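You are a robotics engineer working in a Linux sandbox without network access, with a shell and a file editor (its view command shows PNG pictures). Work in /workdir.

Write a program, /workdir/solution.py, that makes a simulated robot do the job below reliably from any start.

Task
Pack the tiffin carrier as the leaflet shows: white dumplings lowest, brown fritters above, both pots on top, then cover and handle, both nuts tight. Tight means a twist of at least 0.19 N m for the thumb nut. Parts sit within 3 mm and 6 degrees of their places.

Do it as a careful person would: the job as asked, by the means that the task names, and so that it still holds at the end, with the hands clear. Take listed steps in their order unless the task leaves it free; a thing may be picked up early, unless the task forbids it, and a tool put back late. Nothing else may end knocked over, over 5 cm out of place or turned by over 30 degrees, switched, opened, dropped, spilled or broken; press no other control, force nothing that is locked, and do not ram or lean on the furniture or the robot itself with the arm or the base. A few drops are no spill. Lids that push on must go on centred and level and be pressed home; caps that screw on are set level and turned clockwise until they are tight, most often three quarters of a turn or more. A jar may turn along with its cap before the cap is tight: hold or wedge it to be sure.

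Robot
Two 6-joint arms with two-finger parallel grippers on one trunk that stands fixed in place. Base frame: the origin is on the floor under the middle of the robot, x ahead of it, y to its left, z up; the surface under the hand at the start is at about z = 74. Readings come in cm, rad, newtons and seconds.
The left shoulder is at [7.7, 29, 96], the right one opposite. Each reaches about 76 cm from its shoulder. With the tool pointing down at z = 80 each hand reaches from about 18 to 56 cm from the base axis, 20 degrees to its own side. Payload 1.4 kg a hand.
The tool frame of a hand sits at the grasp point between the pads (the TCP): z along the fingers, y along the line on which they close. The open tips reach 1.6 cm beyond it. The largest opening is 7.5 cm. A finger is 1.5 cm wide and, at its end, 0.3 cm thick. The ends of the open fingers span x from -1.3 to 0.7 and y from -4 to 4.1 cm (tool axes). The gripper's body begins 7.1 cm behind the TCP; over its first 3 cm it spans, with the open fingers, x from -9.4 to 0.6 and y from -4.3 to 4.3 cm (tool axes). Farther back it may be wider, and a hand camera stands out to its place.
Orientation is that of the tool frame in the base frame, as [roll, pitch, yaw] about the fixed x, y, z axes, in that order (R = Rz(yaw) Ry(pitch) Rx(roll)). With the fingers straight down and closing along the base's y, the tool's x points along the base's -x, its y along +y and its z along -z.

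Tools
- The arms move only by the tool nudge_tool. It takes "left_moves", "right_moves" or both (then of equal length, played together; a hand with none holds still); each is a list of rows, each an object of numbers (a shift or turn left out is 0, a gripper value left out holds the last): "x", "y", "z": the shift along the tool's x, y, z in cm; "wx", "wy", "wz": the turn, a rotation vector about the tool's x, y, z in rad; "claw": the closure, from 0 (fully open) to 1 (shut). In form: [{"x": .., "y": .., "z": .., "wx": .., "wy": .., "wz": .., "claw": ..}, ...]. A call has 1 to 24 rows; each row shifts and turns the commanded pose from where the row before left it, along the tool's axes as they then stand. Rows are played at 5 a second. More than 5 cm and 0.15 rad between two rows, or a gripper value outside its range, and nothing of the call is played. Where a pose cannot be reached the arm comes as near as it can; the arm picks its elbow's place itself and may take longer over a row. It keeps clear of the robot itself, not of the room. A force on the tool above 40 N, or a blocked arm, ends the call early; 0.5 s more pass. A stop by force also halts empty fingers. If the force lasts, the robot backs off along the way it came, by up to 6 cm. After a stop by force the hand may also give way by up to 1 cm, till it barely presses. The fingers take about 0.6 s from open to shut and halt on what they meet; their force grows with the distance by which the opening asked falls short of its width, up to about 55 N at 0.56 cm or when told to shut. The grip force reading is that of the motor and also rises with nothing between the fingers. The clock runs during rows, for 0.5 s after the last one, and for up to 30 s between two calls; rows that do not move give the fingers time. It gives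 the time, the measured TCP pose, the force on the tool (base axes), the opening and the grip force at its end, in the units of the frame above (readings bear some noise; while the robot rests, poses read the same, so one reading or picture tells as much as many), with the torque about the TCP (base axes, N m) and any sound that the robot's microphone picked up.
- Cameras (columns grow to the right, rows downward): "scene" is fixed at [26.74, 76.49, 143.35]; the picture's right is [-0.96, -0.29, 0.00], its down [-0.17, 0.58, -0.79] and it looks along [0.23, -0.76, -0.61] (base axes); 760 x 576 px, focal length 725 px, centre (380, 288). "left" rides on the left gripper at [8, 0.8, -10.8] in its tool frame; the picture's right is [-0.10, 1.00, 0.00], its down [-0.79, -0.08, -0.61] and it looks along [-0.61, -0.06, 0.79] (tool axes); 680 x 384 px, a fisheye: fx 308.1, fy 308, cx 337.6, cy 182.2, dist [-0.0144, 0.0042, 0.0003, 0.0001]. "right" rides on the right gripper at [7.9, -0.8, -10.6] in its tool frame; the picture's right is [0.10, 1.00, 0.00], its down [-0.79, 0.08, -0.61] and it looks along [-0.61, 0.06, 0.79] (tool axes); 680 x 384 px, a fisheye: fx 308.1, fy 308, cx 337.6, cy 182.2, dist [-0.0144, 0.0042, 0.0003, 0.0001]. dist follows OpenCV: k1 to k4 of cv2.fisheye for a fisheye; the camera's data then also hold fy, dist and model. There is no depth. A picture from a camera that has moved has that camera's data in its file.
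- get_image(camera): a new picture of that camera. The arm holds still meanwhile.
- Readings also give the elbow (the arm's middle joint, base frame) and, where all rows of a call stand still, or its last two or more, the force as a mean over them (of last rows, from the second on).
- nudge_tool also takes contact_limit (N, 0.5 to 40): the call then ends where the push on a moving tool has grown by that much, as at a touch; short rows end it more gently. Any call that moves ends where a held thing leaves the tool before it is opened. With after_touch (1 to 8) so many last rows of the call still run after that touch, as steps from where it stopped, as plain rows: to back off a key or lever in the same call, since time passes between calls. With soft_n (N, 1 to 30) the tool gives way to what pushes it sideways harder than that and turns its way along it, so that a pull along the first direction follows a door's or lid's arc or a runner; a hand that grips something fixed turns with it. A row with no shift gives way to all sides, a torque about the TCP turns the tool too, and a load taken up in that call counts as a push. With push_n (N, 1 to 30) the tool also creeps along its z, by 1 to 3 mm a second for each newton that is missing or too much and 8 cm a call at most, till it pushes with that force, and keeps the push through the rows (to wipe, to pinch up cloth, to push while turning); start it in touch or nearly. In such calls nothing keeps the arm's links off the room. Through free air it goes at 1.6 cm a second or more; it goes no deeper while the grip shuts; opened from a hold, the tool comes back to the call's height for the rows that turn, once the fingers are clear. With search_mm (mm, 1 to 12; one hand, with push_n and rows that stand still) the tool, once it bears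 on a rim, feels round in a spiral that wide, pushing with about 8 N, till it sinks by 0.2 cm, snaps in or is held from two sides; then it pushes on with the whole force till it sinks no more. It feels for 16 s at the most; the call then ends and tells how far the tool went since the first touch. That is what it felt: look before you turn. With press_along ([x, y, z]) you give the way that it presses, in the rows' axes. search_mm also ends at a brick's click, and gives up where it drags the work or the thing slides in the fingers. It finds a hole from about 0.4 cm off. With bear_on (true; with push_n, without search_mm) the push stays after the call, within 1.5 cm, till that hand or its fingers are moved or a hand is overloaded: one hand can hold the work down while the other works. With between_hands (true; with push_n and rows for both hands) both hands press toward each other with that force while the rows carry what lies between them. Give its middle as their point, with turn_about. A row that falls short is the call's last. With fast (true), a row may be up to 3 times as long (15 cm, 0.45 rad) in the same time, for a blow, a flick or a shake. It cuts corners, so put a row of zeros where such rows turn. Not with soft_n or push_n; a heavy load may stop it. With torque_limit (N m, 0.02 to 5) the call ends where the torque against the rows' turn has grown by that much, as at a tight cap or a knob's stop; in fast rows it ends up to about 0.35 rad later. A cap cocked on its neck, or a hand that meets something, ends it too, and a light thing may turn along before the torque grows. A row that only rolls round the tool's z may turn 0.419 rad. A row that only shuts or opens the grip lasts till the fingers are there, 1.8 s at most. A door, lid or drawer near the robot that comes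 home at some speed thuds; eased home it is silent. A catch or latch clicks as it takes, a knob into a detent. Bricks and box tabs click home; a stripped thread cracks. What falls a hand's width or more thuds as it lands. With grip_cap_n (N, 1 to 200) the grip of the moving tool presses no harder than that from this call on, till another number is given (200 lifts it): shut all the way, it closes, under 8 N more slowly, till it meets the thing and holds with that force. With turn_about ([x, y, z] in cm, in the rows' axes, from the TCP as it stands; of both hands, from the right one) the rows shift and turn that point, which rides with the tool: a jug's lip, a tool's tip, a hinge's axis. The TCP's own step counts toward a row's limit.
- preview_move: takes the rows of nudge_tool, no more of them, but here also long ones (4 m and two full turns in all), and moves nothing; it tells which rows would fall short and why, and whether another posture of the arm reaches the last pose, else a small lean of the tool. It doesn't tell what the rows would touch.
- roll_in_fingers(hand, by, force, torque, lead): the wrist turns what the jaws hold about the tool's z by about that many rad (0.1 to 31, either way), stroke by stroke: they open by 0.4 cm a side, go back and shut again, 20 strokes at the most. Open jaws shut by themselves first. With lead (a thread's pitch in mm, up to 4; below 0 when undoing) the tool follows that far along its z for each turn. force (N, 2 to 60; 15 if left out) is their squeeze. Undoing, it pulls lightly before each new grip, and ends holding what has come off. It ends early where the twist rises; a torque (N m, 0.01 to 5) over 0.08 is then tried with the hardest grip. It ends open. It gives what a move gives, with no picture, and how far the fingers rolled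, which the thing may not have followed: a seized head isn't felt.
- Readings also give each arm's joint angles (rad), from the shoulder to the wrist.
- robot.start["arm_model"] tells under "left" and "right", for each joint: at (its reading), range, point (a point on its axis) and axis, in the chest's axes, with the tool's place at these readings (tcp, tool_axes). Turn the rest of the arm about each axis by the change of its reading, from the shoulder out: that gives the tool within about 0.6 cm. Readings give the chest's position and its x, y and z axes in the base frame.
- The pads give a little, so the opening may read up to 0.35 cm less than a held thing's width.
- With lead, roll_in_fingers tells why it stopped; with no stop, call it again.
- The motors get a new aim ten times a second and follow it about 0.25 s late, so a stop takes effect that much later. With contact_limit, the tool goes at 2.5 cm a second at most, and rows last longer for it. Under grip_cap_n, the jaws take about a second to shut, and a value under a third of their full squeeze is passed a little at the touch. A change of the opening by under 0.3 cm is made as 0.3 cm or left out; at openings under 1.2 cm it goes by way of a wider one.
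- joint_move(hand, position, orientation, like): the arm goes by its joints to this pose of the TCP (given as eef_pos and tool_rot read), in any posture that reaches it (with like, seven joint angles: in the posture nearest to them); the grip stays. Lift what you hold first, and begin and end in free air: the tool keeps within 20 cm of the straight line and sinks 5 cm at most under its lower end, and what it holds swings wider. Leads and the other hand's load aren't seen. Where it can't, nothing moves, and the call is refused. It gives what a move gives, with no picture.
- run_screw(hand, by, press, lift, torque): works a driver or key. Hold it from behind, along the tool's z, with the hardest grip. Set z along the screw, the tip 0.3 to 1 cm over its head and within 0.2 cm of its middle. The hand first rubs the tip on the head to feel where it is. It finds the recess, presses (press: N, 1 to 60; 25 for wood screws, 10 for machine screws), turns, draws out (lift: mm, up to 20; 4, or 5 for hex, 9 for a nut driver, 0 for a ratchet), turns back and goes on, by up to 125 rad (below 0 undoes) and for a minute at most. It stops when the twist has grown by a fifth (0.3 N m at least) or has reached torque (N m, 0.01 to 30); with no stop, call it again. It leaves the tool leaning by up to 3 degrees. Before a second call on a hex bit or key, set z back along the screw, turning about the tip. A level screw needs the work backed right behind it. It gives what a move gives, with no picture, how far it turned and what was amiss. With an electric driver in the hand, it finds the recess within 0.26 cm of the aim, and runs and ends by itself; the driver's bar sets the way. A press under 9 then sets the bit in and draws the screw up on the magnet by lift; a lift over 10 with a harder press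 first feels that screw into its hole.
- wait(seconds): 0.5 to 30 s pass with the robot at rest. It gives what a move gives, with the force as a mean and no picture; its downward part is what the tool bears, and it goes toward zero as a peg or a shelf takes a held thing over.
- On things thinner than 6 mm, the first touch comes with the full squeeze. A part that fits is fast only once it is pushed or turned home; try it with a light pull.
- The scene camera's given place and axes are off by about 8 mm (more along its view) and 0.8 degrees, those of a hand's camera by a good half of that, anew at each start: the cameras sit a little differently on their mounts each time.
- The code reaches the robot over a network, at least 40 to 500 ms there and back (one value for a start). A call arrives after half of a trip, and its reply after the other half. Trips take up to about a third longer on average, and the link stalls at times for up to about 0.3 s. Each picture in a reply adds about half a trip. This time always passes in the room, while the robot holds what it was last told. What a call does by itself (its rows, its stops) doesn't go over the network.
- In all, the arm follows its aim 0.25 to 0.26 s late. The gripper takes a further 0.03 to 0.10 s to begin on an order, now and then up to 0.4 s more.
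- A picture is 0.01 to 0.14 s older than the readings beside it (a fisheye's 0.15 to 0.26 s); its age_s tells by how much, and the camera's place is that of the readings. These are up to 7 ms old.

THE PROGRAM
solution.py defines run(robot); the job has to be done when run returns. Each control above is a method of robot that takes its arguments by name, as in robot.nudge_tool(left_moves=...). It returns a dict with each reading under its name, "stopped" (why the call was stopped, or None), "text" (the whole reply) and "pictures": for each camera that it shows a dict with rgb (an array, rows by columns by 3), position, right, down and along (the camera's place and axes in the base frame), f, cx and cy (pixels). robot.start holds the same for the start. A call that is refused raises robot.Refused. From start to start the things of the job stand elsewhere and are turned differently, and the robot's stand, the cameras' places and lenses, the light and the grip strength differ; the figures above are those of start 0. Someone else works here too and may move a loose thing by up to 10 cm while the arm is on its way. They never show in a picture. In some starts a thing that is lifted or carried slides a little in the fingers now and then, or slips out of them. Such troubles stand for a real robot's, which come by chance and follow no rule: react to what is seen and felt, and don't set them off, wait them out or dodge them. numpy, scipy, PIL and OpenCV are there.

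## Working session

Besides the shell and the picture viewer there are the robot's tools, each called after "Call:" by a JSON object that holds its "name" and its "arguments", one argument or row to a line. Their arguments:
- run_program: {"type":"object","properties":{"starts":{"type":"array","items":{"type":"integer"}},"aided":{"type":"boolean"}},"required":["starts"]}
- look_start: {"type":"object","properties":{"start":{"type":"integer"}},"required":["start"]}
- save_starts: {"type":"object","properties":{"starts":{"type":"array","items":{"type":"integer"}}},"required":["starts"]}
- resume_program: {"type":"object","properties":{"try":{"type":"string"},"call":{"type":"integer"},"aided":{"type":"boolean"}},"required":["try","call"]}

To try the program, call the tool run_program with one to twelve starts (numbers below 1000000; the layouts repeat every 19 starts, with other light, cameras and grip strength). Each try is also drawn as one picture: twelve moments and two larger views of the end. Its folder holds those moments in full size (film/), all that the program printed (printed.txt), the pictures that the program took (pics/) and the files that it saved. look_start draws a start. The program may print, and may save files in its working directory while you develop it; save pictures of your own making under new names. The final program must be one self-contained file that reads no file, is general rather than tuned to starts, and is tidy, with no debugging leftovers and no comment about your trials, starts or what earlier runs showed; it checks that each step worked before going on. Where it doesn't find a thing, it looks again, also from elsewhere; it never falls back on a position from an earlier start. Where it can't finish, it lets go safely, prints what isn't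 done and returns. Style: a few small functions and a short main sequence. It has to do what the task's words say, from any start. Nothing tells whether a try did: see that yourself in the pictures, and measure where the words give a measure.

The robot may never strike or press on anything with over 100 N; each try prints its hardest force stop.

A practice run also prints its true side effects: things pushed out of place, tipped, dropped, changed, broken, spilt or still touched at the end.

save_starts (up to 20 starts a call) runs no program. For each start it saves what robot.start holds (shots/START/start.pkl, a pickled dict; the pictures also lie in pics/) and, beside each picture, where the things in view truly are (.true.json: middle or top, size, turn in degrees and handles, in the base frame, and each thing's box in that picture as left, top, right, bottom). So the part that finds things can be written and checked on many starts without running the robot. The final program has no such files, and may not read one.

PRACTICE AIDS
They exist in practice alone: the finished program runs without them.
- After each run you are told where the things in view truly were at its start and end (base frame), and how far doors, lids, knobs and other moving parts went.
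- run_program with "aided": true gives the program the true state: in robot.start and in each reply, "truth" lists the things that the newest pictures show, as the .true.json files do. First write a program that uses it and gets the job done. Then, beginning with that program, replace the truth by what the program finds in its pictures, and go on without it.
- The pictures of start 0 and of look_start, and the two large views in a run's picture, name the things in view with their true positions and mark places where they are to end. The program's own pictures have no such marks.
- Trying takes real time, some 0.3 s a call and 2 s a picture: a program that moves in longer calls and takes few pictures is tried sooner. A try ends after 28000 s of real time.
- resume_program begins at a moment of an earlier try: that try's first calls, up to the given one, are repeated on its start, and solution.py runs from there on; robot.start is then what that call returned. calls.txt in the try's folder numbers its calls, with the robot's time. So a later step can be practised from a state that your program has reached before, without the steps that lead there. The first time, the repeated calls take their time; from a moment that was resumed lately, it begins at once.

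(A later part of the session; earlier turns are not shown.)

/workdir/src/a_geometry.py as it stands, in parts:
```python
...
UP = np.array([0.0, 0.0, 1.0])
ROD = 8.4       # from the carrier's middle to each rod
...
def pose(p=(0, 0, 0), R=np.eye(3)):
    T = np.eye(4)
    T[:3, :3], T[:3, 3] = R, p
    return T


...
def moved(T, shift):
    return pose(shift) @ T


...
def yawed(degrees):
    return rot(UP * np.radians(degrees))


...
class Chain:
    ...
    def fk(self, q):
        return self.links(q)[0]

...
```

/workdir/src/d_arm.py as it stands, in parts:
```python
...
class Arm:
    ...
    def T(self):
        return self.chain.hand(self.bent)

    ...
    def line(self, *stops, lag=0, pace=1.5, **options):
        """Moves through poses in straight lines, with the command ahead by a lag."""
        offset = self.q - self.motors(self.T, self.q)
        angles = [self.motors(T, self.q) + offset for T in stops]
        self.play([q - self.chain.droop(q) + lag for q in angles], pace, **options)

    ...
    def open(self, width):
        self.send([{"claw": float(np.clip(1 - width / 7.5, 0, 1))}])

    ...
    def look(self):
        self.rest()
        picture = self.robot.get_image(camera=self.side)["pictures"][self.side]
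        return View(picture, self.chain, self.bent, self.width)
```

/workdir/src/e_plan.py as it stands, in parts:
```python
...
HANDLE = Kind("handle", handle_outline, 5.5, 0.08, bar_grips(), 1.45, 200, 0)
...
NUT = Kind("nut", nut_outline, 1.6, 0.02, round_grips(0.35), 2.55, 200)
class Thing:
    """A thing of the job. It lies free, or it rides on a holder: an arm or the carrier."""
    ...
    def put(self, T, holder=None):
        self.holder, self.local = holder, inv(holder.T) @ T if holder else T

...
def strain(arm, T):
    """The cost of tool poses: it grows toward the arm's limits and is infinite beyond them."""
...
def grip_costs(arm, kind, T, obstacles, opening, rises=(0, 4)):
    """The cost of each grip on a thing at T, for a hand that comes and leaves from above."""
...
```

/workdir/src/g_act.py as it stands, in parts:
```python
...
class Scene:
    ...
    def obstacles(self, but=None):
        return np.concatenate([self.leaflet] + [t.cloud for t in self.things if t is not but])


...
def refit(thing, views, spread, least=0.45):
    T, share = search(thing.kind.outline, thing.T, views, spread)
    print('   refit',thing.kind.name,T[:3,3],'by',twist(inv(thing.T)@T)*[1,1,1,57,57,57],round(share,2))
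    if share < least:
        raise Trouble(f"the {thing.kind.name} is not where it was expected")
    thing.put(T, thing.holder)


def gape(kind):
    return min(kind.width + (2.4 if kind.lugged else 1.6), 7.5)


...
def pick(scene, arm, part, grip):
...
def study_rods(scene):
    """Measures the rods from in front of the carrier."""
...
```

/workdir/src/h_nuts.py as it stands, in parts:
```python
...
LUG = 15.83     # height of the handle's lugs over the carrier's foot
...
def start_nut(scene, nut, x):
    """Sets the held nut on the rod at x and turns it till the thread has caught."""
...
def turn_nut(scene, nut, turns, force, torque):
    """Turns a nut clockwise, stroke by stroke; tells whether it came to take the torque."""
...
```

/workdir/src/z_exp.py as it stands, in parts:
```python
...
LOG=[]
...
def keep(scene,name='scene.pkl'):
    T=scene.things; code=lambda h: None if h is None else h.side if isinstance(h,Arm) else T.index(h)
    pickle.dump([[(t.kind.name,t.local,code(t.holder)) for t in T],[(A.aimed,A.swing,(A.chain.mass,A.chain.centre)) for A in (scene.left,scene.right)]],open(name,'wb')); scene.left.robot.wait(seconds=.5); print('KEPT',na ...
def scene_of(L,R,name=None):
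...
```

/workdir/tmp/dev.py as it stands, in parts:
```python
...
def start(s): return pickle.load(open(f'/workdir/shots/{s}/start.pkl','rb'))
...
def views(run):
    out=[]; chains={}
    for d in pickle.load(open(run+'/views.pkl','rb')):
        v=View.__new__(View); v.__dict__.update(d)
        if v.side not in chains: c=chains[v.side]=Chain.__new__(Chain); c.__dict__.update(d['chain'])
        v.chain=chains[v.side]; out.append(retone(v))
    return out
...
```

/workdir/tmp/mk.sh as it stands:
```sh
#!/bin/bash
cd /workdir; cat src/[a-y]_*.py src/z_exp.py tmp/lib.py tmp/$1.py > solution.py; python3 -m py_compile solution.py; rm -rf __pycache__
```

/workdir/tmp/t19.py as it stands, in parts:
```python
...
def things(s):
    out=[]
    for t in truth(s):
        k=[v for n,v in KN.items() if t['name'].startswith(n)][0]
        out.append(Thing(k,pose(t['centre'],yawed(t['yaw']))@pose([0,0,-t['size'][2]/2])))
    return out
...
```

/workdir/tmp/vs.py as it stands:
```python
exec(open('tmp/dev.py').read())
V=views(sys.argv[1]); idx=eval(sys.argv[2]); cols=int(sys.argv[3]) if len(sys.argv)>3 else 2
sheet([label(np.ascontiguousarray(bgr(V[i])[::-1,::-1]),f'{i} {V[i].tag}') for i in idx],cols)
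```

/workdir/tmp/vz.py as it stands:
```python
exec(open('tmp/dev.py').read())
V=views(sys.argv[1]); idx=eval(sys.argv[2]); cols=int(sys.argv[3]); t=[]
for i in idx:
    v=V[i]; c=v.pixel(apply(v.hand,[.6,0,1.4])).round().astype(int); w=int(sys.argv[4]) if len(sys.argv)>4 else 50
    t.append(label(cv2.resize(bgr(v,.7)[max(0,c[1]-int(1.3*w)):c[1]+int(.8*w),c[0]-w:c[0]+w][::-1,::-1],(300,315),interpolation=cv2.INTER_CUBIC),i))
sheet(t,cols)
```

```bash
cd /workdir; cat runs/034_start0/out.txt | cut -c1-250
```

```text
   strokes right 64 -25.420346531683073 70.57965346831692
snap 0 call 9 turn_nut right [ 64.48 -20.32  94.76] w 3.74 [('tiffin ca', [64.8, -10.7, 82.5], -89.0, 0), ('carrying ', [64.9, -10.6, 92.2], 91.0, 0)]
   refit nut [ 65.08 -18.89  90.2 ] by [-0.21  0.14  0.15 -0.26 -0.53 -0.  ] 0.83
17 0 [ 65.13 -18.9   89.78] turned 95.0 F [-4.4, -3.7, 0.3] M [-0.08, -0.05, 0.09] g 16.2 2.59 [ 0.4  1.  -1.8  3.1  1.6  1.3]
22 1 [ 65.04 -19.08  89.78] turned 95.3 F [0.3, -1.7, 0.0] M [-0.01, -0.13, 0.17] g 16.6 2.56 [ 0.2  0.9 -1.2  2.3  1.5  0.9]
26 2 [ 64.97 -19.25  89.78] turned 94.8 F [1.9, 0.8, 2.0] M [-0.1, 0.04, 0.1] g 16.2 2.59 [ 0.2  1.  -1.4  2.2  1.9  0.9]
snap 1 call 33 turn_nut right [ 64.46 -20.02  90.84] w 3.68 [('tiffin ca', [64.8, -10.8, 82.5], -89.0, 0), ('carrying ', [64.7, -10.7, 92.2], 90.0, 0)]
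   refit nut [ 64.92 -19.37  90.07] by [-0.01 -0.   -0.13  0.1  -0.02  0.  ] 0.45
   gap 0.2876208579126711
35 3 [ 64.88 -19.35  89.78] turned 94.8 F [-3.1, -0.5, 1.0] M [-0.04, -0.01, 0.04] g 16.5 2.59 [ 0.1  0.9 -1.5  2.6  1.7  1.1]
41 4 [ 64.83 -19.39  89.78] turned 94.8 F [-1.3, -1.2, 1.4] M [-0.12, 0.23, 0.08] g 16.3 2.59 [ 0.1  0.9 -1.4  2.6  1.5  1.1]
   STOP 47 stopped in row 7 (right hand): the torque grew by the amount asked; the commanded pose is now the measured one
    47 stopped in row 7 (right hand): the torque grew by the amount asked; the commanded pose is now the measured one
47 5 [ 64.77 -19.38  89.78] turned 26.0 F [6.0, 1.2, -1.4] M [-0.03, -0.11, 0.04] g 16.6 2.59 [0. 0. 0. 0. 0. 0.]
   STOP 48 stopped in row 8 (right hand): the held thing left the tool; the commanded pose is now the measured one
    48 stopped in row 8 (right hand): the held thing left the tool; the commanded pose is now the measured one
Traceback (most recent call last):
  File "solution.py", line 1246, in run
    try: main(*setup(robot,START))
         ~~~~^^^^^^^^^^^^^^^^^^^^^
  File "solution.py", line 1293, in main
    study_rods(sc); refit(H,[LOG[-1]],[.5,.5,.1,1,1,3],0)
    ~~~~~~~~~~^^^^
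  File "solution.py", line 998, in study_rods
    travel(scene, arm, pose(foot + 19.5 * UP - 6 * ahead, aim(bearing(ahead), 36)))
    ~~~~~~^^^^^^^^^^^^^^^^^^^^^^^^^^^^^^^^^^^^^^^^^^^^^^^^^^^^^^^^^^^^^^^^^^^^^^^^^
  File "solution.py", line 877, in travel
    arm.go(stop, 3 if load or way[0] < 0 else 4.5)
    ~~~~~~^^^^^^^^^^^^^^^^^^^^^^^^^^^^^^^^^^^^^^^^
  File "solution.py", line 605, in go
    self.play(list(np.array([np.interp(shares, way, q) for q in fine.T]).T), 4.8)
    ~~~~~~~~~^^^^^^^^^^^^^^^^^^^^^^^^^^^^^^^^^^^^^^^^^^^^^^^^^^^^^^^^^^^^^^^^^^^^
  File "solution.py", line 594, in play
    self.send(rows[k:k + 24], **options)
    ~~~~~~~~~^^^^^^^^^^^^^^^^^^^^^^^^^^^
  File "solution.py", line 581, in send
    raise Trouble(reply["stopped"] or f"the {self.side} arm fell short")
<run_path>.Trouble: stopped in row 8 (right hand): the held thing left the tool; the commanded pose is now the measured one
```

```bash
cd /workdir; tail -22 runs/034_start0/trace.txt | cut -c1-200; python3 tmp/vz.py runs/034_start0 "[0,1]" 2
```

```text
24 play/line r 16 [ 64.47 -19.89  92.49] lag [-0.1  -0.3   0.01] [-0.6 -0.1  0.2] F [-15.1, 3.5, -0.9] M [-0.04, -0.03, -0.1] w 3.68 0.0
25 shut/turn_nut r 1 [ 64.54 -19.92  92.46] lag [-0.03 -0.33 -0.02] [-0.4 -0.3  0.1] F [7.6, -0.7, -0.5] M [0.05, 0.08, 0.03] w 2.59 16.7
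26 play/line r 16 [ 63.79 -18.79  92.65] lag [0.14 0.28 0.52] [ 0.8 -1.1  1.8] F [1.9, 0.8, 2.0] M [-0.1, 0.04, 0.1] w 2.59 16.2
27 open/turn_nut r 1 [ 63.69 -19.17  92.59] lag [ 0.04 -0.1   0.46] [ 0.2 -1.1  0.5] F [-1.6, -0.2, 1.3] M [0.04, -0.07, 0.09] w 3.68 0.0
28 play/line r 16 [ 64.32 -20.07  92.18] lag [-0.2 -0.4 -0.3] [-0.6  0.1  0.1] F [-14.4, 2.8, -2.5] M [-0.04, -0.07, -0.04] w 3.68 0.1
29 play/line r 1 [ 64.84 -19.98  92.78] lag [ 0.09 -0.51  0.1 ] [-0.8 -0.6  0.3] F [-6.4, 1.4, -1.0] M [-0.05, -0.05, 0.01] w 3.68 0.0
30 play/line r 1 [ 64.31 -19.92  91.88] lag [-0.05 -0.59 -0.7 ] [-0.4  0.4  0.1] F [13.6, -3.0, 0.5] M [-0.03, 0.09, -0.02] w 3.68 0.0
34 shut/turn_nut r 1 [ 64.45 -19.9   92.21] lag [ 0.09 -0.57 -0.37] [-0.6 -0.5 -0. ] F [7.1, 0.8, -0.2] M [0.12, -0.01, -0.05] w 2.62 16.7
35 play/line r 16 [ 63.73 -18.8   92.37] lag [0.15 0.31 0.48] [ 0.6 -1.2  1.8] F [-3.1, -0.5, 1.0] M [-0.04, -0.01, 0.04] w 2.59 16.5
36 open/turn_nut r 1 [ 63.73 -18.99  92.26] lag [0.15 0.12 0.37] [ 0.4 -0.9  1.4] F [-4.0, -0.9, 0.7] M [0.07, -0.08, 0.05] w 3.68 0.0
37 play/line r 16 [ 64.46 -20.29  92.49] lag [-0.01 -0.47  0.01] [-0.6 -0.2  0.1] F [-15.6, 4.3, -1.6] M [-0.07, -0.06, -0.09] w 3.68 0.0
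38 play/line r 1 [ 64.31 -19.98  92.07] lag [-0.07 -0.55 -0.36] [-0.6  0.   0.2] F [4.6, -0.8, 0.6] M [0.0, 0.04, -0.01] w 3.68 0.1
39 play/line r 1 [ 64.26 -19.83  92.1 ] lag [-0.16 -0.68 -0.59] [-0.3  0.8 -0.1] F [-1.9, -0.1, -0.3] M [-0.01, 0.08, -0.03] w 3.68 0.0
40 shut/turn_nut r 1 [ 64.37 -19.85  92.05] lag [-0.05 -0.7  -0.64] [-0.5  0.4 -0.1] F [-5.0, 1.5, 0.5] M [0.06, 0.05, -0.05] w 2.62 16.4
41 play/line r 16 [ 63.64 -18.75  92.26] lag [0.17 0.26 0.52] [ 0.6 -1.3  1.6] F [-1.3, -1.2, 1.4] M [-0.12, 0.23, 0.08] w 2.59 16.3
42 open/turn_nut r 1 [ 63.59 -18.94  92.31] lag [0.12 0.07 0.57] [ 0.4 -1.2  1.4] F [-2.9, 0.4, 0.4] M [0.04, -0.1, 0.07] w 3.68 0.1
43 play/line r 16 [ 64.44 -20.26  92.43] lag [ 0.   -0.44 -0.05] [-0.6 -0.2  0.1] F [-17.4, 4.2, -2.5] M [-0.06, -0.1, -0.09] w 3.68 0.0
44 play/line r 1 [ 64.28 -19.92  92.07] lag [-0.07 -0.46 -0.37] [-0.7  0.2  0.2] F [7.2, -1.6, 1.2] M [-0.03, 0.09, 0.02] w 3.68 0.1
45 play/line r 1 [ 64.2  -19.87  91.89] lag [-0.05 -0.63 -0.74] [-0.6  0.8  0. ] F [5.4, -0.7, 1.2] M [-0.03, 0.01, -0.01] w 3.68 0.1
46 shut/turn_nut r 1 [ 64.31 -20.06  91.81] lag [ 0.06 -0.82 -0.82] [-0.7  0.1 -0.3] F [-16.0, 5.1, -0.1] M [-0.02, -0.13, -0.07] w 2.62 17.3
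47 play/line r 16 [ 63.49 -20.14  92.17] lag [0. 0. 0.] [0. 0. 0.] F [6.0, 1.2, -1.4] M [-0.03, -0.11, 0.04] w 2.59 16.6
48 play/go r 8 [ 51.65 -21.9  104.9 ] lag [0. 0. 0.] [0. 0. 0.] F [-1.3, 0.8, -1.4] M [-0.02, -0.02, 0.01] w 0.0 14.9
```

View /workdir/tmp/sheet.png

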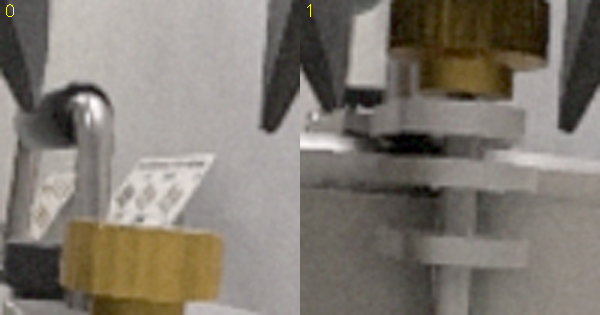

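```bash
cd /workdir; tail -3 runs/034_start0/calls.txt | cut -c1-150; cat > tmp/x15.py <<'EOF'

SHOW=['tiffin','carrying']; NEAR=25
def main(robot,L,R):
    sc=scene_of(L,R,'031_start0/s8.pkl'); C=sc.carrier; R.aimed=R.q; robot.cmd['right']=R.chain.fk(R.q); R.chain.mass=0
    C.put(pose([64.75,-10.9,C.T[2,3]],yawed(-89.5)))
    A=[t for t in sc.things if t.kind is NUT][0]; R.open(3.7); R.line(moved(R.T,3.5*UP))
    A.put(C.T@pose([ROD,0,LUG+.07]),C)
    B=Thing(NUT,pose([43.7,9.25,75.2])); sc.things.append(B)
    H=[t for t in sc.things if t.kind is HANDLE][0]
    study_rods(sc); refit(H,[LOG[-1]],[.5,.5,.1,1,1,3],0)
    cost=grip_costs(R,NUT,B.T,sc.obstacles(B),gape(NUT))
    pick(sc,R,B,NUT.grips[cost[:,10].argmin(),10]); keep(sc,'s9.pkl')
    start_nut(sc,B,-ROD); keep(sc,'s10.pkl')
    arm=turn_nut(sc,B,7.5,20,.3); keep(sc,'s11.pkl')
    if arm: arm.look()
EOF
tmp/mk.sh x15
```

```text
443 669.3 s nudge_tool
444 672.0 s nudge_tool
445 675.5 s nudge_tool
```

Call:
{"name": "resume_program", "arguments": {
  "try": "034_start0",
  "call": 444,
  "aided": true
}}

```text
start 0: the program ran to its end; ended at 730 s after 47 calls; force stops 0; side effects: none; picture: runs/035_start0/film.png
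truly, at the start (base frame, cm): tiffin carrier middle [65.3, -10.2, 82.5], turned -83.0 degrees; four-well tier middle [70.2, 28.3, 77.4], turned -128.0 degrees; rice dumpling middle [50.7, 2.0, 76.4], turned 171.0 degrees; rice dumpling middle [48.7, -6.4, 76.4], turned -90.0 degrees; rice dumpling middle [51.7, -13.1, 76.4], turned 3.0 degrees; rice dumpling middle [48.7, -19.2, 76.4], turned -90.0 degrees; four-well tier middle [46.2, 24.5, 77.5], turned -86.0 degrees; unniyappam fritter middle [39.7, 1.5, 76.4], turned 55.0 degrees; unniyappam fritter middle [42.3, -6.4, 76.4], turned -90.0 degrees; unniyappam fritter middle [42.3, -12.8, 76.4], turned -90.0 degrees; unniyappam fritter middle [39.7, -18.2, 76.4], turned 85.0 degrees; two-well tier middle [67.1, -50.5, 77.5], turned -131.0 degrees; chutney pot middle [68.8, 9.4, 77.0], turned -74.0 degrees; chutney pot middle [58.3, 5.4, 76.5], turned -28.0 degrees; carrier cover middle [42.8, -45.3, 76.4], turned 105.0 degrees; carrying handle middle [60.1, -30.3, 78.0], turned 0.0 degrees
truly, at the end (base frame, cm): tiffin carrier middle [64.6, -10.6, 82.5], turned -92.0 degrees; four-well tier middle [64.5, -10.6, 81.7], turned 88.0 degrees; rice dumpling middle [50.7, 2.0, 76.4], turned 171.0 degrees; rice dumpling middle [48.7, -6.4, 76.4], turned -90.0 degrees; rice dumpling middle [51.7, -13.1, 76.4], turned 3.0 degrees; rice dumpling middle [48.7, -19.2, 76.4], turned -90.0 degrees; four-well tier middle [64.5, -10.6, 77.1], turned -92.0 degrees; unniyappam fritter middle [39.7, 1.5, 76.4], turned 55.0 degrees; unniyappam fritter middle [42.3, -6.4, 76.4], turned -90.0 degrees; unniyappam fritter middle [42.3, -12.8, 76.4], turned -90.0 degrees; unniyappam fritter middle [39.7, -18.2, 76.4], turned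 85.0 degrees; two-well tier middle [64.5, -10.6, 86.3], turned -92.0 degrees; chutney pot middle [68.8, 9.4, 77.0], turned -74.0 degrees; chutney pot middle [58.3, 5.4, 76.5], turned -28.0 degrees; carrier cover middle [64.6, -10.7, 89.8], turned 87.0 degrees; carrying handle middle [64.6, -10.5, 92.2], turned 87.0 degrees
```

```bash
cd /workdir; cat runs/035_start0/out.txt | cut -c1-250
```

```text
snap 0 call 8 study_rods right [ 58.89 -10.72  93.46] w 3.68 [('tiffin ca', [64.7, -10.9, 82.5], -90.0, 0), ('carrying ', [64.8, -10.8, 92.2], 90.0, 0)]
   rods by [-0.19  0.04 -0.    0.    0.01  0.13] 0.94 68
   refit handle [ 64.86 -10.62  89.35] by [-0.24 -0.04 -0.08 -0.08  0.09 -0.31] 0.76
snap 1 call 15 pick right [41.85  7.83 82.29] w 4.19 []
   refit nut [43.8   9.12 75.09] by [ 0.1  -0.13 -0.11 -0.19 -0.08 -0.  ] 0.82
   width 2.59
snap 2 call 24 check_hold right [43.19  8.5  80.11] w 2.59 []
   hold nut [43.76  8.83 78.12] 3.9 by [ 0.04 -0.03 -0.17 -1.84  2.2  -0.  ] 0.78
KEPT s9.pkl at call 25
   start range -14.415632851461957 25.584367148538043
snap 3 call 33 start_nut right [63.08 -2.39 92.47] w 2.59 [('tiffin ca', [64.7, -10.9, 82.5], -90.0, 0), ('carrying ', [64.8, -10.8, 92.2], 90.0, 0)]
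snap 4 call 38 start_nut right [63.08 -3.25 92.42] w 2.59 [('tiffin ca', [64.7, -10.9, 82.5], -90.0, 0), ('carrying ', [64.8, -10.8, 92.2], 90.0, 0)]
   refit nut [63.71 -3.02 90.44] by [ 0.   -0.    0.01  0.09  0.08 -0.  ] 0.74
   rods by [-0.04 -0.22  0.    0.   -0.    0.7 ] 0.81 36
   nut at [ 0.68 -0.76 -0.64] lag [ 0.9 -0.6  0.  -4.4 -2.5  0.8]
   nut at [ 0.33 -0.57 -0.76] lag [ 0.9 -0.1  0.5 -5.5 -2.8  0.8]
   nut at [ 0.33 -0.57 -0.76] lag [ 0.9 -0.1  0.5 -5.5 -2.8  0.8]
   nut at [ 0.33 -0.57 -0.76] lag [ 0.9 -0.1  0.5 -5.5 -2.8  0.8]
   nut at [ 0.6  -1.01 -1.65] lag [-0.   0.1  0.4  0.5 -0.   0.3]
    47 heard: thud
Traceback (most recent call last):
  File "solution.py", line 1246, in run
    try: main(*setup(robot,START))
         ~~~~^^^^^^^^^^^^^^^^^^^^^
  File "solution.py", line 1295, in main
    start_nut(sc,B,-ROD); keep(sc,'s10.pkl')
    ~~~~~~~~~^^^^^^^^^^^
  File "solution.py", line 1135, in start_nut
    let_go(scene, arm, nut, carrier)
    ~~~~~~^^^^^^^^^^^^^^^^^^^^^^^^^^
  File "solution.py", line 964, in let_go
    arm.line(moved(arm.T, 4.5 * UP))
    ~~~~~~~~^^^^^^^^^^^^^^^^^^^^^^^^
  File "solution.py", line 610, in line
    angles = [self.motors(T, self.q) + offset for T in stops]
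              ~~~~~~~~~~~^^^^^^^^^^^
  File "solution.py", line 573, in motors
    raise Trouble(f"the {self.side} arm does not reach {T[:3, 3].round(1)}")
<run_path>.Trouble: the right arm does not reach [62.7 -2.6 95.8]
```

```bash
cd /workdir; tail -22 runs/035_start0/trace.txt | cut -c1-200; python3 tmp/vs.py runs/035_start0 "[0,2,3,4]" 2
```

```text
18 play/line r 1 [42.56  9.75 78.81] lag [-0.07  0.17  0.12] [ 0.  -0.1  0. ] F [-4.5, -6.4, 1.6] M [0.09, -0.12, 0.11] w 4.19 0.1
19 play/line r 1 [42.65  9.67 78.4 ] lag [0.12 0.09 0.21] [-0.  -0.1  0. ] F [-0.5, -0.9, 1.2] M [-0.02, 0.01, 0.02] w 4.19 0.1
20 shut/pick r 1 [42.76  9.65 78.5 ] lag [0.23 0.07 0.31] [ 0.2 -0.3 -0.1] F [1.8, 3.0, 0.9] M [-0.08, 0.05, -0.06] w 2.59 55.3
21 play/line r 3 [42.58  9.39 81.5 ] lag [-0.29 -0.32 -1.17] [-1.2  1.1  0.1] F [-3.5, -3.8, -1.6] M [0.09, -0.1, -0.03] w 2.59 55.3
26 play/go r 5 [39.2   5.85 84.95] lag [ 0.05 -0.04 -0.67] [-0.9  0.6  0.2] F [3.9, 4.6, -3.3] M [0.02, -0.01, -0.03] w 2.59 55.1
27 play/go r 15 [ 59.    -3.49 100.01] lag [-0.16  0.25 -0.28] [-0.1  0.3  0.7] F [-4.6, -3.6, -2.7] M [0.01, -0.06, 0.02] w 2.59 55.0
28 play/go r 5 [63.91 -1.19 96.78] lag [0.28 0.37 0.42] [ 0.7 -0.9  0.3] F [-10.8, -6.8, -1.3] M [0.09, -0.17, -0.09] w 2.59 54.8
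29 play/line r 3 [62.85 -1.77 93.58] lag [-0.83 -0.12 -1.98] [-2.5  3.6  0.6] F [-2.2, -0.5, -1.3] M [0.02, 0.02, -0.03] w 2.59 55.2
30 play/line r 1 [62.82 -1.91 93.57] lag [-1.06 -0.14 -2.32] [-3.4  4.6  0.9] F [-7.4, -4.4, -2.0] M [0.0, 0.04, -0.06] w 2.59 55.3
31 play/line r 1 [62.77 -1.95 93.63] lag [-1.2  -0.03 -2.26] [-3.3  4.6  1.1] F [3.8, 3.9, -0.4] M [-0.11, 0.08, -0.03] w 2.59 55.1
34 play/line r 6 [62.89 -2.78 93.8 ] lag [-0.93 -0.66 -2.1 ] [-2.5  4.1 -0.7] F [-1.1, -0.3, -1.5] M [0.0, 0.04, -0.06] w 2.59 54.9
35 play/line r 1 [62.92 -2.79 93.87] lag [-1.02 -0.92 -2.56] [-3.   5.  -1.1] F [5.0, 1.1, 1.1] M [-0.08, 0.17, -0.04] w 2.59 54.4
36 play/line r 1 [62.89 -2.76 93.83] lag [-0.97 -1.07 -2.78] [-3.3  4.9 -1.2] F [0.2, -0.3, 0.2] M [-0.08, 0.03, -0.01] w 2.59 54.5
39 play/line r 1 [62.83 -2.72 93.91] lag [-0.76 -1.34 -2.62] [-3.3  4.7 -1.3] F [12.4, 4.7, 0.4] M [-0.14, 0.22, 0.04] w 2.59 55.1
40 play/line r 1 [62.81 -2.71 93.81] lag [-0.53 -1.6  -2.47] [-3.3  4.  -1.6] F [1.4, -1.3, 0.1] M [-0.04, -0.01, 0.02] w 2.59 55.2
41 play/line r 1 [62.72 -2.62 93.91] lag [-0.54 -1.98 -2.51] [-3.9  4.2 -2.2] F [-5.6, -3.5, -5.2] M [-0.05, -0.1, -0.13] w 2.59 54.7
42 play/line r 1 [62.72 -2.58 93.83] lag [-0.54 -2.15 -2.51] [-4.2  4.4 -2.3] F [-5.5, -5.4, -1.6] M [-0.1, -0.03, -0.04] w 2.59 55.1
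43 play/line r 1 [62.72 -2.53 93.87] lag [-0.38 -2.18 -2.27] [-4.2  3.8 -2.5] F [3.2, -1.4, 2.5] M [-0.07, 0.08, -0.02] w 2.59 54.4
44 play/line r 1 [62.7  -2.55 93.81] lag [-0.39 -2.19 -2.22] [-4.1  3.9 -2.6] F [-4.0, -3.2, -1.0] M [-0.07, -0.05, -0.05] w 2.59 54.6
45 play/line r 4 [62.84 -2.22 93.7 ] lag [-0.45 -2.29 -1.71] [-4.3  3.9 -2.9] F [-9.2, -6.3, -0.1] M [-0.09, 0.05, -0.08] w 2.59 55.0
46 play/line r 8 [62.36 -1.98 92.48] lag [0.15 0.13 0.28] [ 0.1 -0.5  0.2] F [-13.1, -10.4, -3.0] M [0.13, -0.12, 0.02] w 2.59 54.6
47 open/let_go r 1 [62.36 -2.07 92.4 ] lag [0.15 0.04 0.2 ] [ 0.1 -0.3  0.2] F [-1.6, -0.6, 0.3] M [0.05, 0.01, 0.02] w 3.39 0.1
```

View /workdir/tmp/sheet.png

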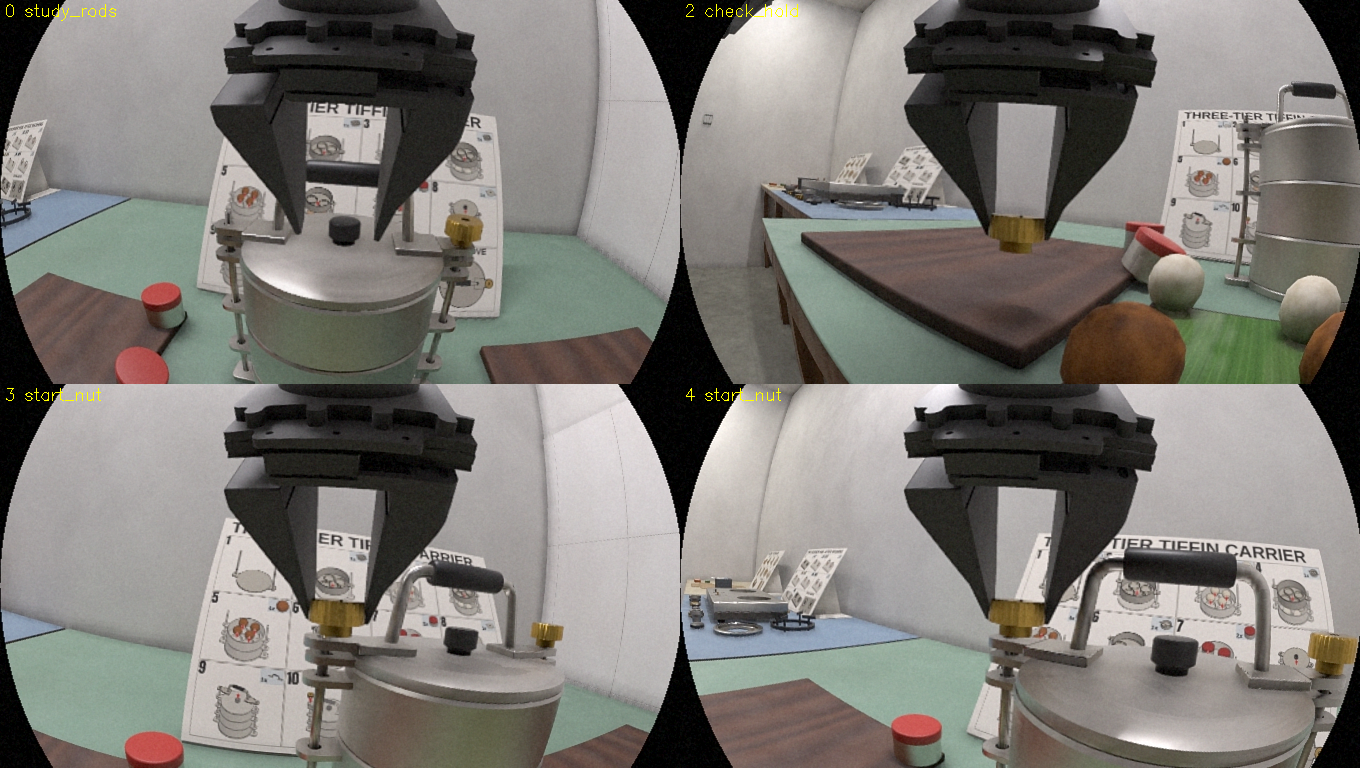

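```bash
cd /workdir; cat > tmp/t33.py <<'EOF'
exec(open('tmp/dev.py').read())
V=views('runs/035_start0'); c=V[0].chain
print(np.degrees(c.limits).T, np.degrees(c.errors[:6]))
class A: chain=c
for v in V: print(np.degrees(v.bent),strain(A,v.hand))
for r in ('029','034','033'):
  for v in views(f'runs/{r}_start0'):
    if v.side=='right': print(r,np.degrees(v.bent),strain(A,v.hand))
EOF
python3 tmp/t33.py; head -14 runs/035_start0/trace.txt | cut -c1-200
```

```text
[[-148.  -88.    2.  -88.    2. -118.]
 [ 173.  118.  175.   88.  178.  118.]] [-0.22  0.11 -0.15  2.9   0.37  1.29]
[ 22.83  43.2   60.32  40.26 102.35  16.76] 0.23085213019460465
[ 50.84  34.24 111.95 -18.91 102.03   9.29] 0.002675207401683343
[ 49.89  39.71 108.   -19.88 100.74   8.07] 0.0026256583655221715
[ 33.71  62.77  33.12  41.99 126.51  31.59] inf
[25.59 46.25 65.77 14.5  89.59 -1.08] 0.0662860123903741
029 [ 47.47  40.5  100.82 -14.41  99.4    6.79] 0.0008574698502519694
029 [ 47.04  46.2   95.52 -13.83  98.52   6.09] 0.0006378641318197453
029 [ 15.99  39.69  74.71  12.25 110.22  15.47] 0.017211191263506537
029 [10.22 37.15 80.56  5.8  85.38 -3.91] 0.00038391218447774437
029 [  4.92  42.54  69.56  17.2   61.88 -23.33] 0.061944751432805194
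034 [ -2.59  57.22  42.28  47.82  30.53 -56.93] 1.4969333313661821
034 [ -2.37  58.66  48.24  41.68  30.21 -56.79] 1.2246879711241545
033 [ 15.41  34.45  97.63 -16.89 108.75   8.86] 0.007287113041321377
033 [ 14.89  33.97  97.74 -16.02 108.4    8.56] 0.0066323614063799165
033 [ 14.85  32.66  99.52 -17.   108.74   8.58] 0.007297111779388872
033 [ 14.14  32.91  99.12 -16.1  107.21   8.6 ] 0.005297636310642096
033 [ 14.36  32.61  99.29 -16.07 108.58   8.91] 0.006884418637627195
1 open/main r 1 [ 63.49 -20.04  92.14] lag [ 0.02  0.09 -0.04] [-0.1  0.   0.1] F [-2.5, 0.5, 0.3] M [0.02, -0.01, -0.01] w 3.68 0.2
2 play/line r 3 [ 63.52 -19.94  95.07] lag [ 0.02  0.09 -0.57] [0.  0.4 0.2] F [-3.5, -0.4, -2.5] M [0.0, -0.1, 0.0] w 3.68 0.0
3 play/go r 4 [ 58.88 -20.51  98.63] lag [ 0.27  0.28 -0.4 ] [-0.   0.3  0.1] F [-7.5, 1.2, -2.5] M [-0.01, -0.11, -0.09] w 3.68 0.1
4 play/go r 12 [ 54.11 -12.21  98.49] lag [0.08 0.03 0.16] [-0.1 -0.4  0.1] F [-2.1, -1.8, -4.5] M [0.07, -0.12, 0.11] w 3.68 0.1
5 play/go r 4 [ 58.76 -10.33  94.31] lag [ 0.05  0.2  -0.05] [-0.1 -0.1  0.1] F [-11.0, -5.8, -3.7] M [0.02, -0.13, 0.06] w 3.68 0.1
9 open/pick r 1 [ 58.91 -10.37  94.36] lag [ 0.2   0.16 -0.  ] [-0.1 -0.2  0.1] F [-3.2, -0.7, -0.8] M [0.01, -0.03, 0.0] w 4.19 0.1
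10 play/go r 4 [ 54.54 -11.88  97.91] lag [ 0.34  0.13 -0.42] [-0.2  0.4  0.1] F [6.7, 2.5, 2.0] M [0.04, -0.04, 0.01] w 4.19 0.1
11 play/go r 11 [37.88  5.13 87.44] lag [ 0.1  -0.09 -0.18] [-0.4  0.3 -0.5] F [6.1, 6.4, -1.4] M [-0.16, 0.13, 0.02] w 4.19 0.1
12 play/go r 4 [41.19  8.69 83.66] lag [ 0.01 -0.2   0.01] [-0.2  0.1 -0.6] F [-1.6, -1.0, 5.1] M [-0.08, 0.11, -0.12] w 4.19 0.0
16 play/line r 3 [42.34  9.78 79.49] lag [-0.16  0.06 -0.03] [-0.   0.2 -0.4] F [-2.5, -3.1, 1.8] M [-0.03, 0.04, -0.03] w 4.19 0.1
17 play/line r 1 [42.74  9.61 79.6 ] lag [-0.03  0.05  0.08] [ 0.1  0.  -0.2] F [-0.4, -0.3, -0.5] M [0.01, -0.01, -0.08] w 4.19 0.0
18 play/line r 1 [42.56  9.75 78.81] lag [-0.07  0.17  0.12] [ 0.  -0.1  0. ] F [-4.5, -6.4, 1.6] M [0.09, -0.12, 0.11] w 4.19 0.1
19 play/line r 1 [42.65  9.67 78.4 ] lag [0.12 0.09 0.21] [-0.  -0.1  0. ] F [-0.5, -0.9, 1.2] M [-0.02, 0.01, 0.02] w 4.19 0.1
20 shut/pick r 1 [42.76  9.65 78.5 ] lag [0.23 0.07 0.31] [ 0.2 -0.3 -0.1] F [1.8, 3.0, 0.9] M [-0.08, 0.05, -0.06] w 2.59 55.3
```

```bash
cd /workdir; tail -26 runs/035_start0/calls.txt | cut -c1-150; ls runs/035_start0 runs/035_start0/film; cat runs/035_start0/printed.txt | head
```

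```text
466 700.3 s wait
467 701.4 s wait
468 701.6 s get_image
469 702.8 s wait
470 704.7 s nudge_tool
471 708.4 s nudge_tool
472 710.1 s nudge_tool
473 711.3 s nudge_tool
474 712.2 s nudge_tool
475 713.0 s nudge_tool
476 714.2 s wait
477 714.3 s get_image
478 716.3 s nudge_tool
479 717.2 s nudge_tool
480 718.0 s nudge_tool
481 719.2 s wait
482 719.4 s get_image
483 720.6 s nudge_tool
484 721.5 s nudge_tool
485 722.4 s nudge_tool
486 723.3 s nudge_tool
487 724.2 s nudge_tool
488 725.1 s nudge_tool
489 726.5 s nudge_tool
490 728.8 s nudge_tool
491 730.4 s nudge_tool
runs/035_start0:
calls.txt
film
film.png
out.txt
pics
printed.txt
s9.pkl
solution.py
trace.txt
views.pkl

runs/035_start0/film:
00_576s.png
01_576s.png
02_608s.png
03_608s.png
04_642s.png
05_642s.png
06_676s.png
07_676s.png
08_712s.png
09_712s.png
10_730s.png
11_730s.png
```

View /workdir/runs/035_start0/film.png

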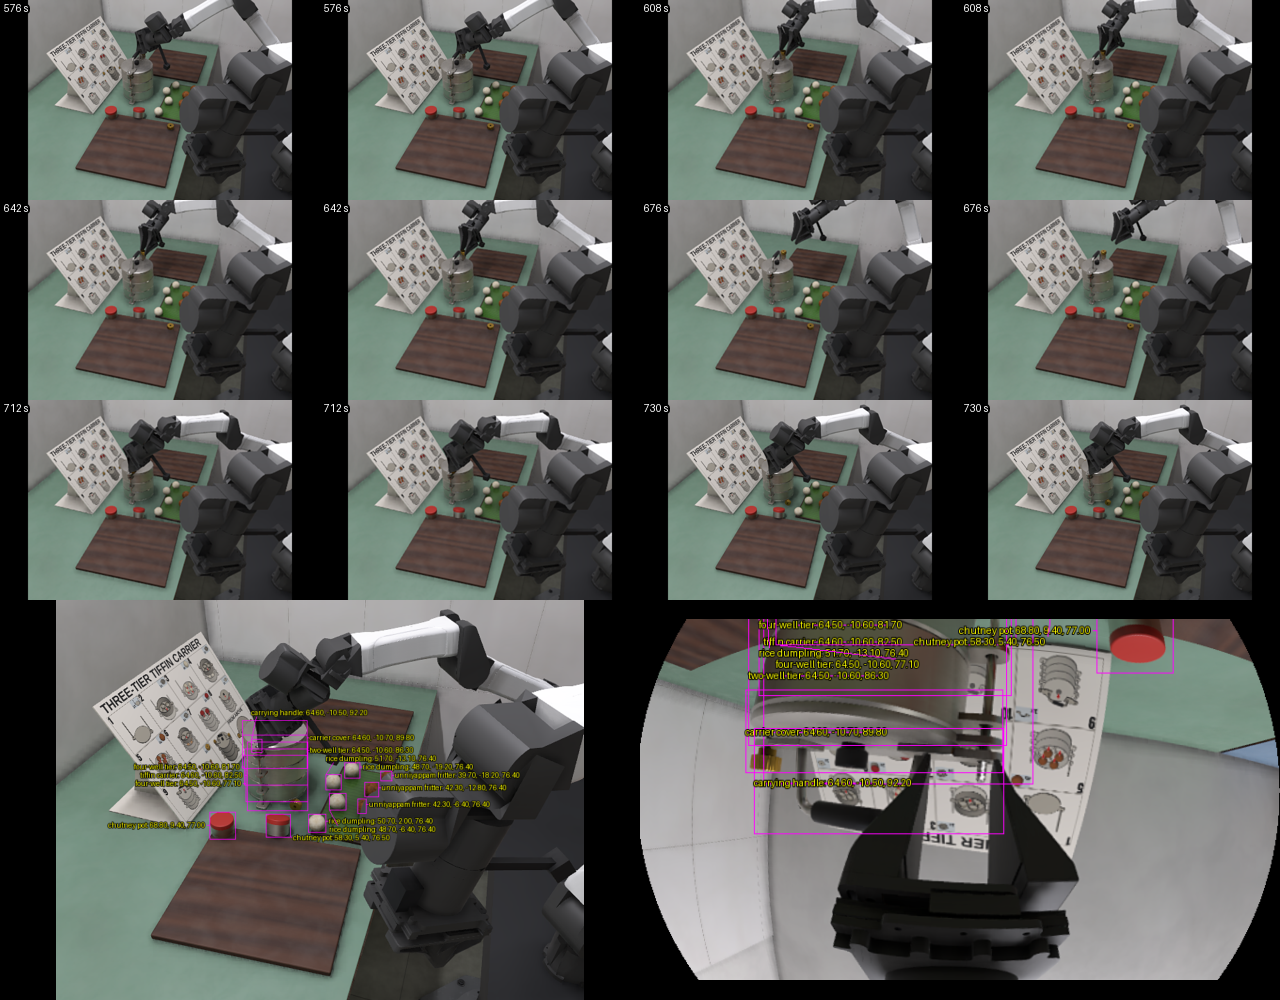

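```bash
cd /workdir; cat > tmp/x16.py <<'EOF'

def main(robot,L,R):
    def st(t,r=None):
        r=r or R.reply; print(t,r['t'],r['right_eef_pos'],r['right_tool_rot'],np.degrees(r['right_joint angles']).round(1),r['right_wrist_force'],r['right_ft_torque'])
    print(robot.r.start['text']); st('start',robot.r.start)
    st('wait',robot.wait(seconds=1))
    st('zero',robot.nudge_tool(right_moves=[{'x':0.}]))
    print(robot.preview_move(right_moves=[{'x':0.01},{'z':.5},{'z':.5},{'z':.5},{'z':.5},{'z':.5},{'z':.5}])['text'])
    for k in range(3): st('down',robot.nudge_tool(right_moves=[{'x':0.2,'z':.15}]))
    for k in range(3): st('back',robot.nudge_tool(right_moves=[{'x':-.6,'z':-1.5}]))
EOF
tmp/mk.sh x16
```

```text
(no output)
```

Call:
{"name": "resume_program", "arguments": {
  "try": "035_start0",
  "call": 472,
  "aided": false
}}

```text
start 0: the program ran to its end; ended at 718 s after 9 calls; force stops 0; side effects: carrier nut is still touched; picture: runs/036_start0/film.png
truly, at the start (base frame, cm): tiffin carrier middle [65.3, -10.2, 82.5], turned -83.0 degrees; four-well tier middle [70.2, 28.3, 77.4], turned -128.0 degrees; rice dumpling middle [50.7, 2.0, 76.4], turned 171.0 degrees; rice dumpling middle [48.7, -6.4, 76.4], turned -90.0 degrees; rice dumpling middle [51.7, -13.1, 76.4], turned 3.0 degrees; rice dumpling middle [48.7, -19.2, 76.4], turned -90.0 degrees; four-well tier middle [46.2, 24.5, 77.5], turned -86.0 degrees; unniyappam fritter middle [39.7, 1.5, 76.4], turned 55.0 degrees; unniyappam fritter middle [42.3, -6.4, 76.4], turned -90.0 degrees; unniyappam fritter middle [42.3, -12.8, 76.4], turned -90.0 degrees; unniyappam fritter middle [39.7, -18.2, 76.4], turned 85.0 degrees; two-well tier middle [67.1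, -50.5, 77.5], turned -131.0 degrees; chutney pot middle [68.8, 9.4, 77.0], turned -74.0 degrees; chutney pot middle [58.3, 5.4, 76.5], turned -28.0 degrees; carrier cover middle [42.8, -45.3, 76.4], turned 105.0 degrees; carrying handle middle [60.1, -30.3, 78.0], turned 0.0 degrees
truly, at the end (base frame, cm): tiffin carrier middle [64.7, -10.9, 82.5], turned -90.0 degrees; four-well tier middle [64.6, -10.9, 81.7], turned 90.0 degrees; rice dumpling middle [50.7, 2.0, 76.4], turned 171.0 degrees; rice dumpling middle [48.7, -6.4, 76.4], turned -90.0 degrees; rice dumpling middle [51.7, -13.1, 76.4], turned 3.0 degrees; rice dumpling middle [48.7, -19.2, 76.4], turned -90.0 degrees; four-well tier middle [64.7, -10.9, 77.1], turned -90.0 degrees; unniyappam fritter middle [39.7, 1.5, 76.4], turned 55.0 degrees; unniyappam fritter middle [42.3, -6.4, 76.4], turned -90.0 degrees; unniyappam fritter middle [42.3, -12.8, 76.4], turned -90.0 degrees; unniyappam fritter middle [39.7, -18.2, 76.4], turned 85.0 degrees; two-well tier middle [64.7, -10.9, 86.3], turned -89.0 degrees; chutney pot middle [68.8, 9.4, 77.0], turned -74.0 degrees; chutney pot middle [58.3, 5.4, 76.5], turned -28.0 degrees; carrier cover middle [64.8, -11.0, 89.8], turned 90.0 degrees; carrying handle middle [64.8, -10.8, 92.2], turned 90.0 degrees
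```

```bash
cd /workdir; cat runs/036_start0/out.txt | cut -c1-350
```

```text
t: 710.1
left_eef_pos: [24.33, 43.6, 99.9]
left_tool_rot: [3.136, 0.265, -2.468]
left_wrist_force: [-0.3, -0.1, -0.1]
left_ft_torque: [0.0, 0.05, 0.03]
left_gripper_width: 2.37
left_finger_force: 0.0
left_joint angles: [-0.634, -0.243, 0.0, 1.95, 1.169, 1.587, 0.04]
left_elbow: [2.49, 27.4, 121.6]
right_eef_pos: [63.88, -1.19, 96.79]
right_tool_rot: [3.037, 1.007, 2.822]
right_wrist_force: [-10.6, -6.4, -1.4]
right_ft_torque: [0.14, -0.17, -0.09]
right_gripper_width: 2.59
right_finger_force: 55.5
right_joint angles: [0.586, 1.124, 0.0, 0.412, 0.761, 2.211, 0.553]
right_elbow: [27.48, -15.68, 107.4]
right joints allow a turn about the tool's z of: [1.396, 0.0]
chest position: [-0.0, 0.01, 96.0]
chest axes: [[1.0, 0.0, 0.0], [0.0, 1.0, 0.0], [0.0, 0.0, 1.0]]
start 710.1 [63.88, -1.19, 96.79] [3.037, 1.007, 2.822] [ 33.6  64.4   0.   23.6  43.6 126.7  31.7] [-10.6, -6.4, -1.4] [0.14, -0.17, -0.09]
wait 711.7 [63.65, -1.3, 97.07] [3.046, 1.003, 2.829] [ 33.7  63.6   0.   24.3  44.  126.7  31.7] [-10.9, -6.2, -2.0] [0.1, -0.11, -0.04]
zero 712.6 [63.65, -1.3, 97.07] [3.044, 1.003, 2.829] [ 33.7  63.6   0.   24.3  44.  126.7  31.7] [-11.1, -6.4, -2.1] [0.08, -0.06, -0.05]
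    3 right hand would fall short: row 4, 6 (row 4: the arm is stretched; short by 0.5 cm and 0.0 rad; no clear posture reaches the last pose from here; it does with the tool turned by [0.052, -0.209, 0.157] rad about the base axes)
right hand would fall short: row 4, 6 (row 4: the arm is stretched; short by 0.5 cm and 0.0 rad; no clear posture reaches the last pose from here; it does with the tool turned by [0.052, -0.209, 0.157] rad about the base axes)
down 713.6 [63.83, -1.22, 96.31] [3.054, 0.998, 2.838] [ 33.7  65.    0.   23.1  44.1 126.7  31.7] [-4.2, -3.1, -0.8] [0.09, -0.09, -0.04]
down 714.6 [63.56, -1.26, 94.63] [3.102, 0.977, 2.878] [ 33.8  65.3   0.   25.4  43.5 126.7  31.7] [3.2, 2.6, 1.0] [-0.02, 0.0, 0.0]
down 715.4 [63.66, -1.35, 94.42] [3.099, 0.979, 2.875] [ 33.6  65.1   0.   26.3  42.7 126.7  31.7] [5.9, 4.7, 1.5] [-0.02, 0.07, 0.01]
back 716.3 [62.88, -1.41, 96.73] [3.079, 0.988, 2.859] [ 34.   61.3   0.   28.8  43.3 126.9  32. ] [9.4, 7.0, 0.6] [-0.03, -0.02, 0.07]
back 717.2 [61.84, -1.11, 97.31] [3.098, 0.978, 2.878] [ 34.8  59.3   0.   30.8  44.5 127.2  32.5] [13.4, 9.7, 2.8] [-0.01, 0.02, 0.07]
back 718.1 [60.87, -0.95, 98.72] [3.096, 0.981, 2.874] [ 35.6  57.2   0.   31.6  46.  128.   33.2] [-11.1, -9.7, -4.9] [0.04, -0.12, 0.08]
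```

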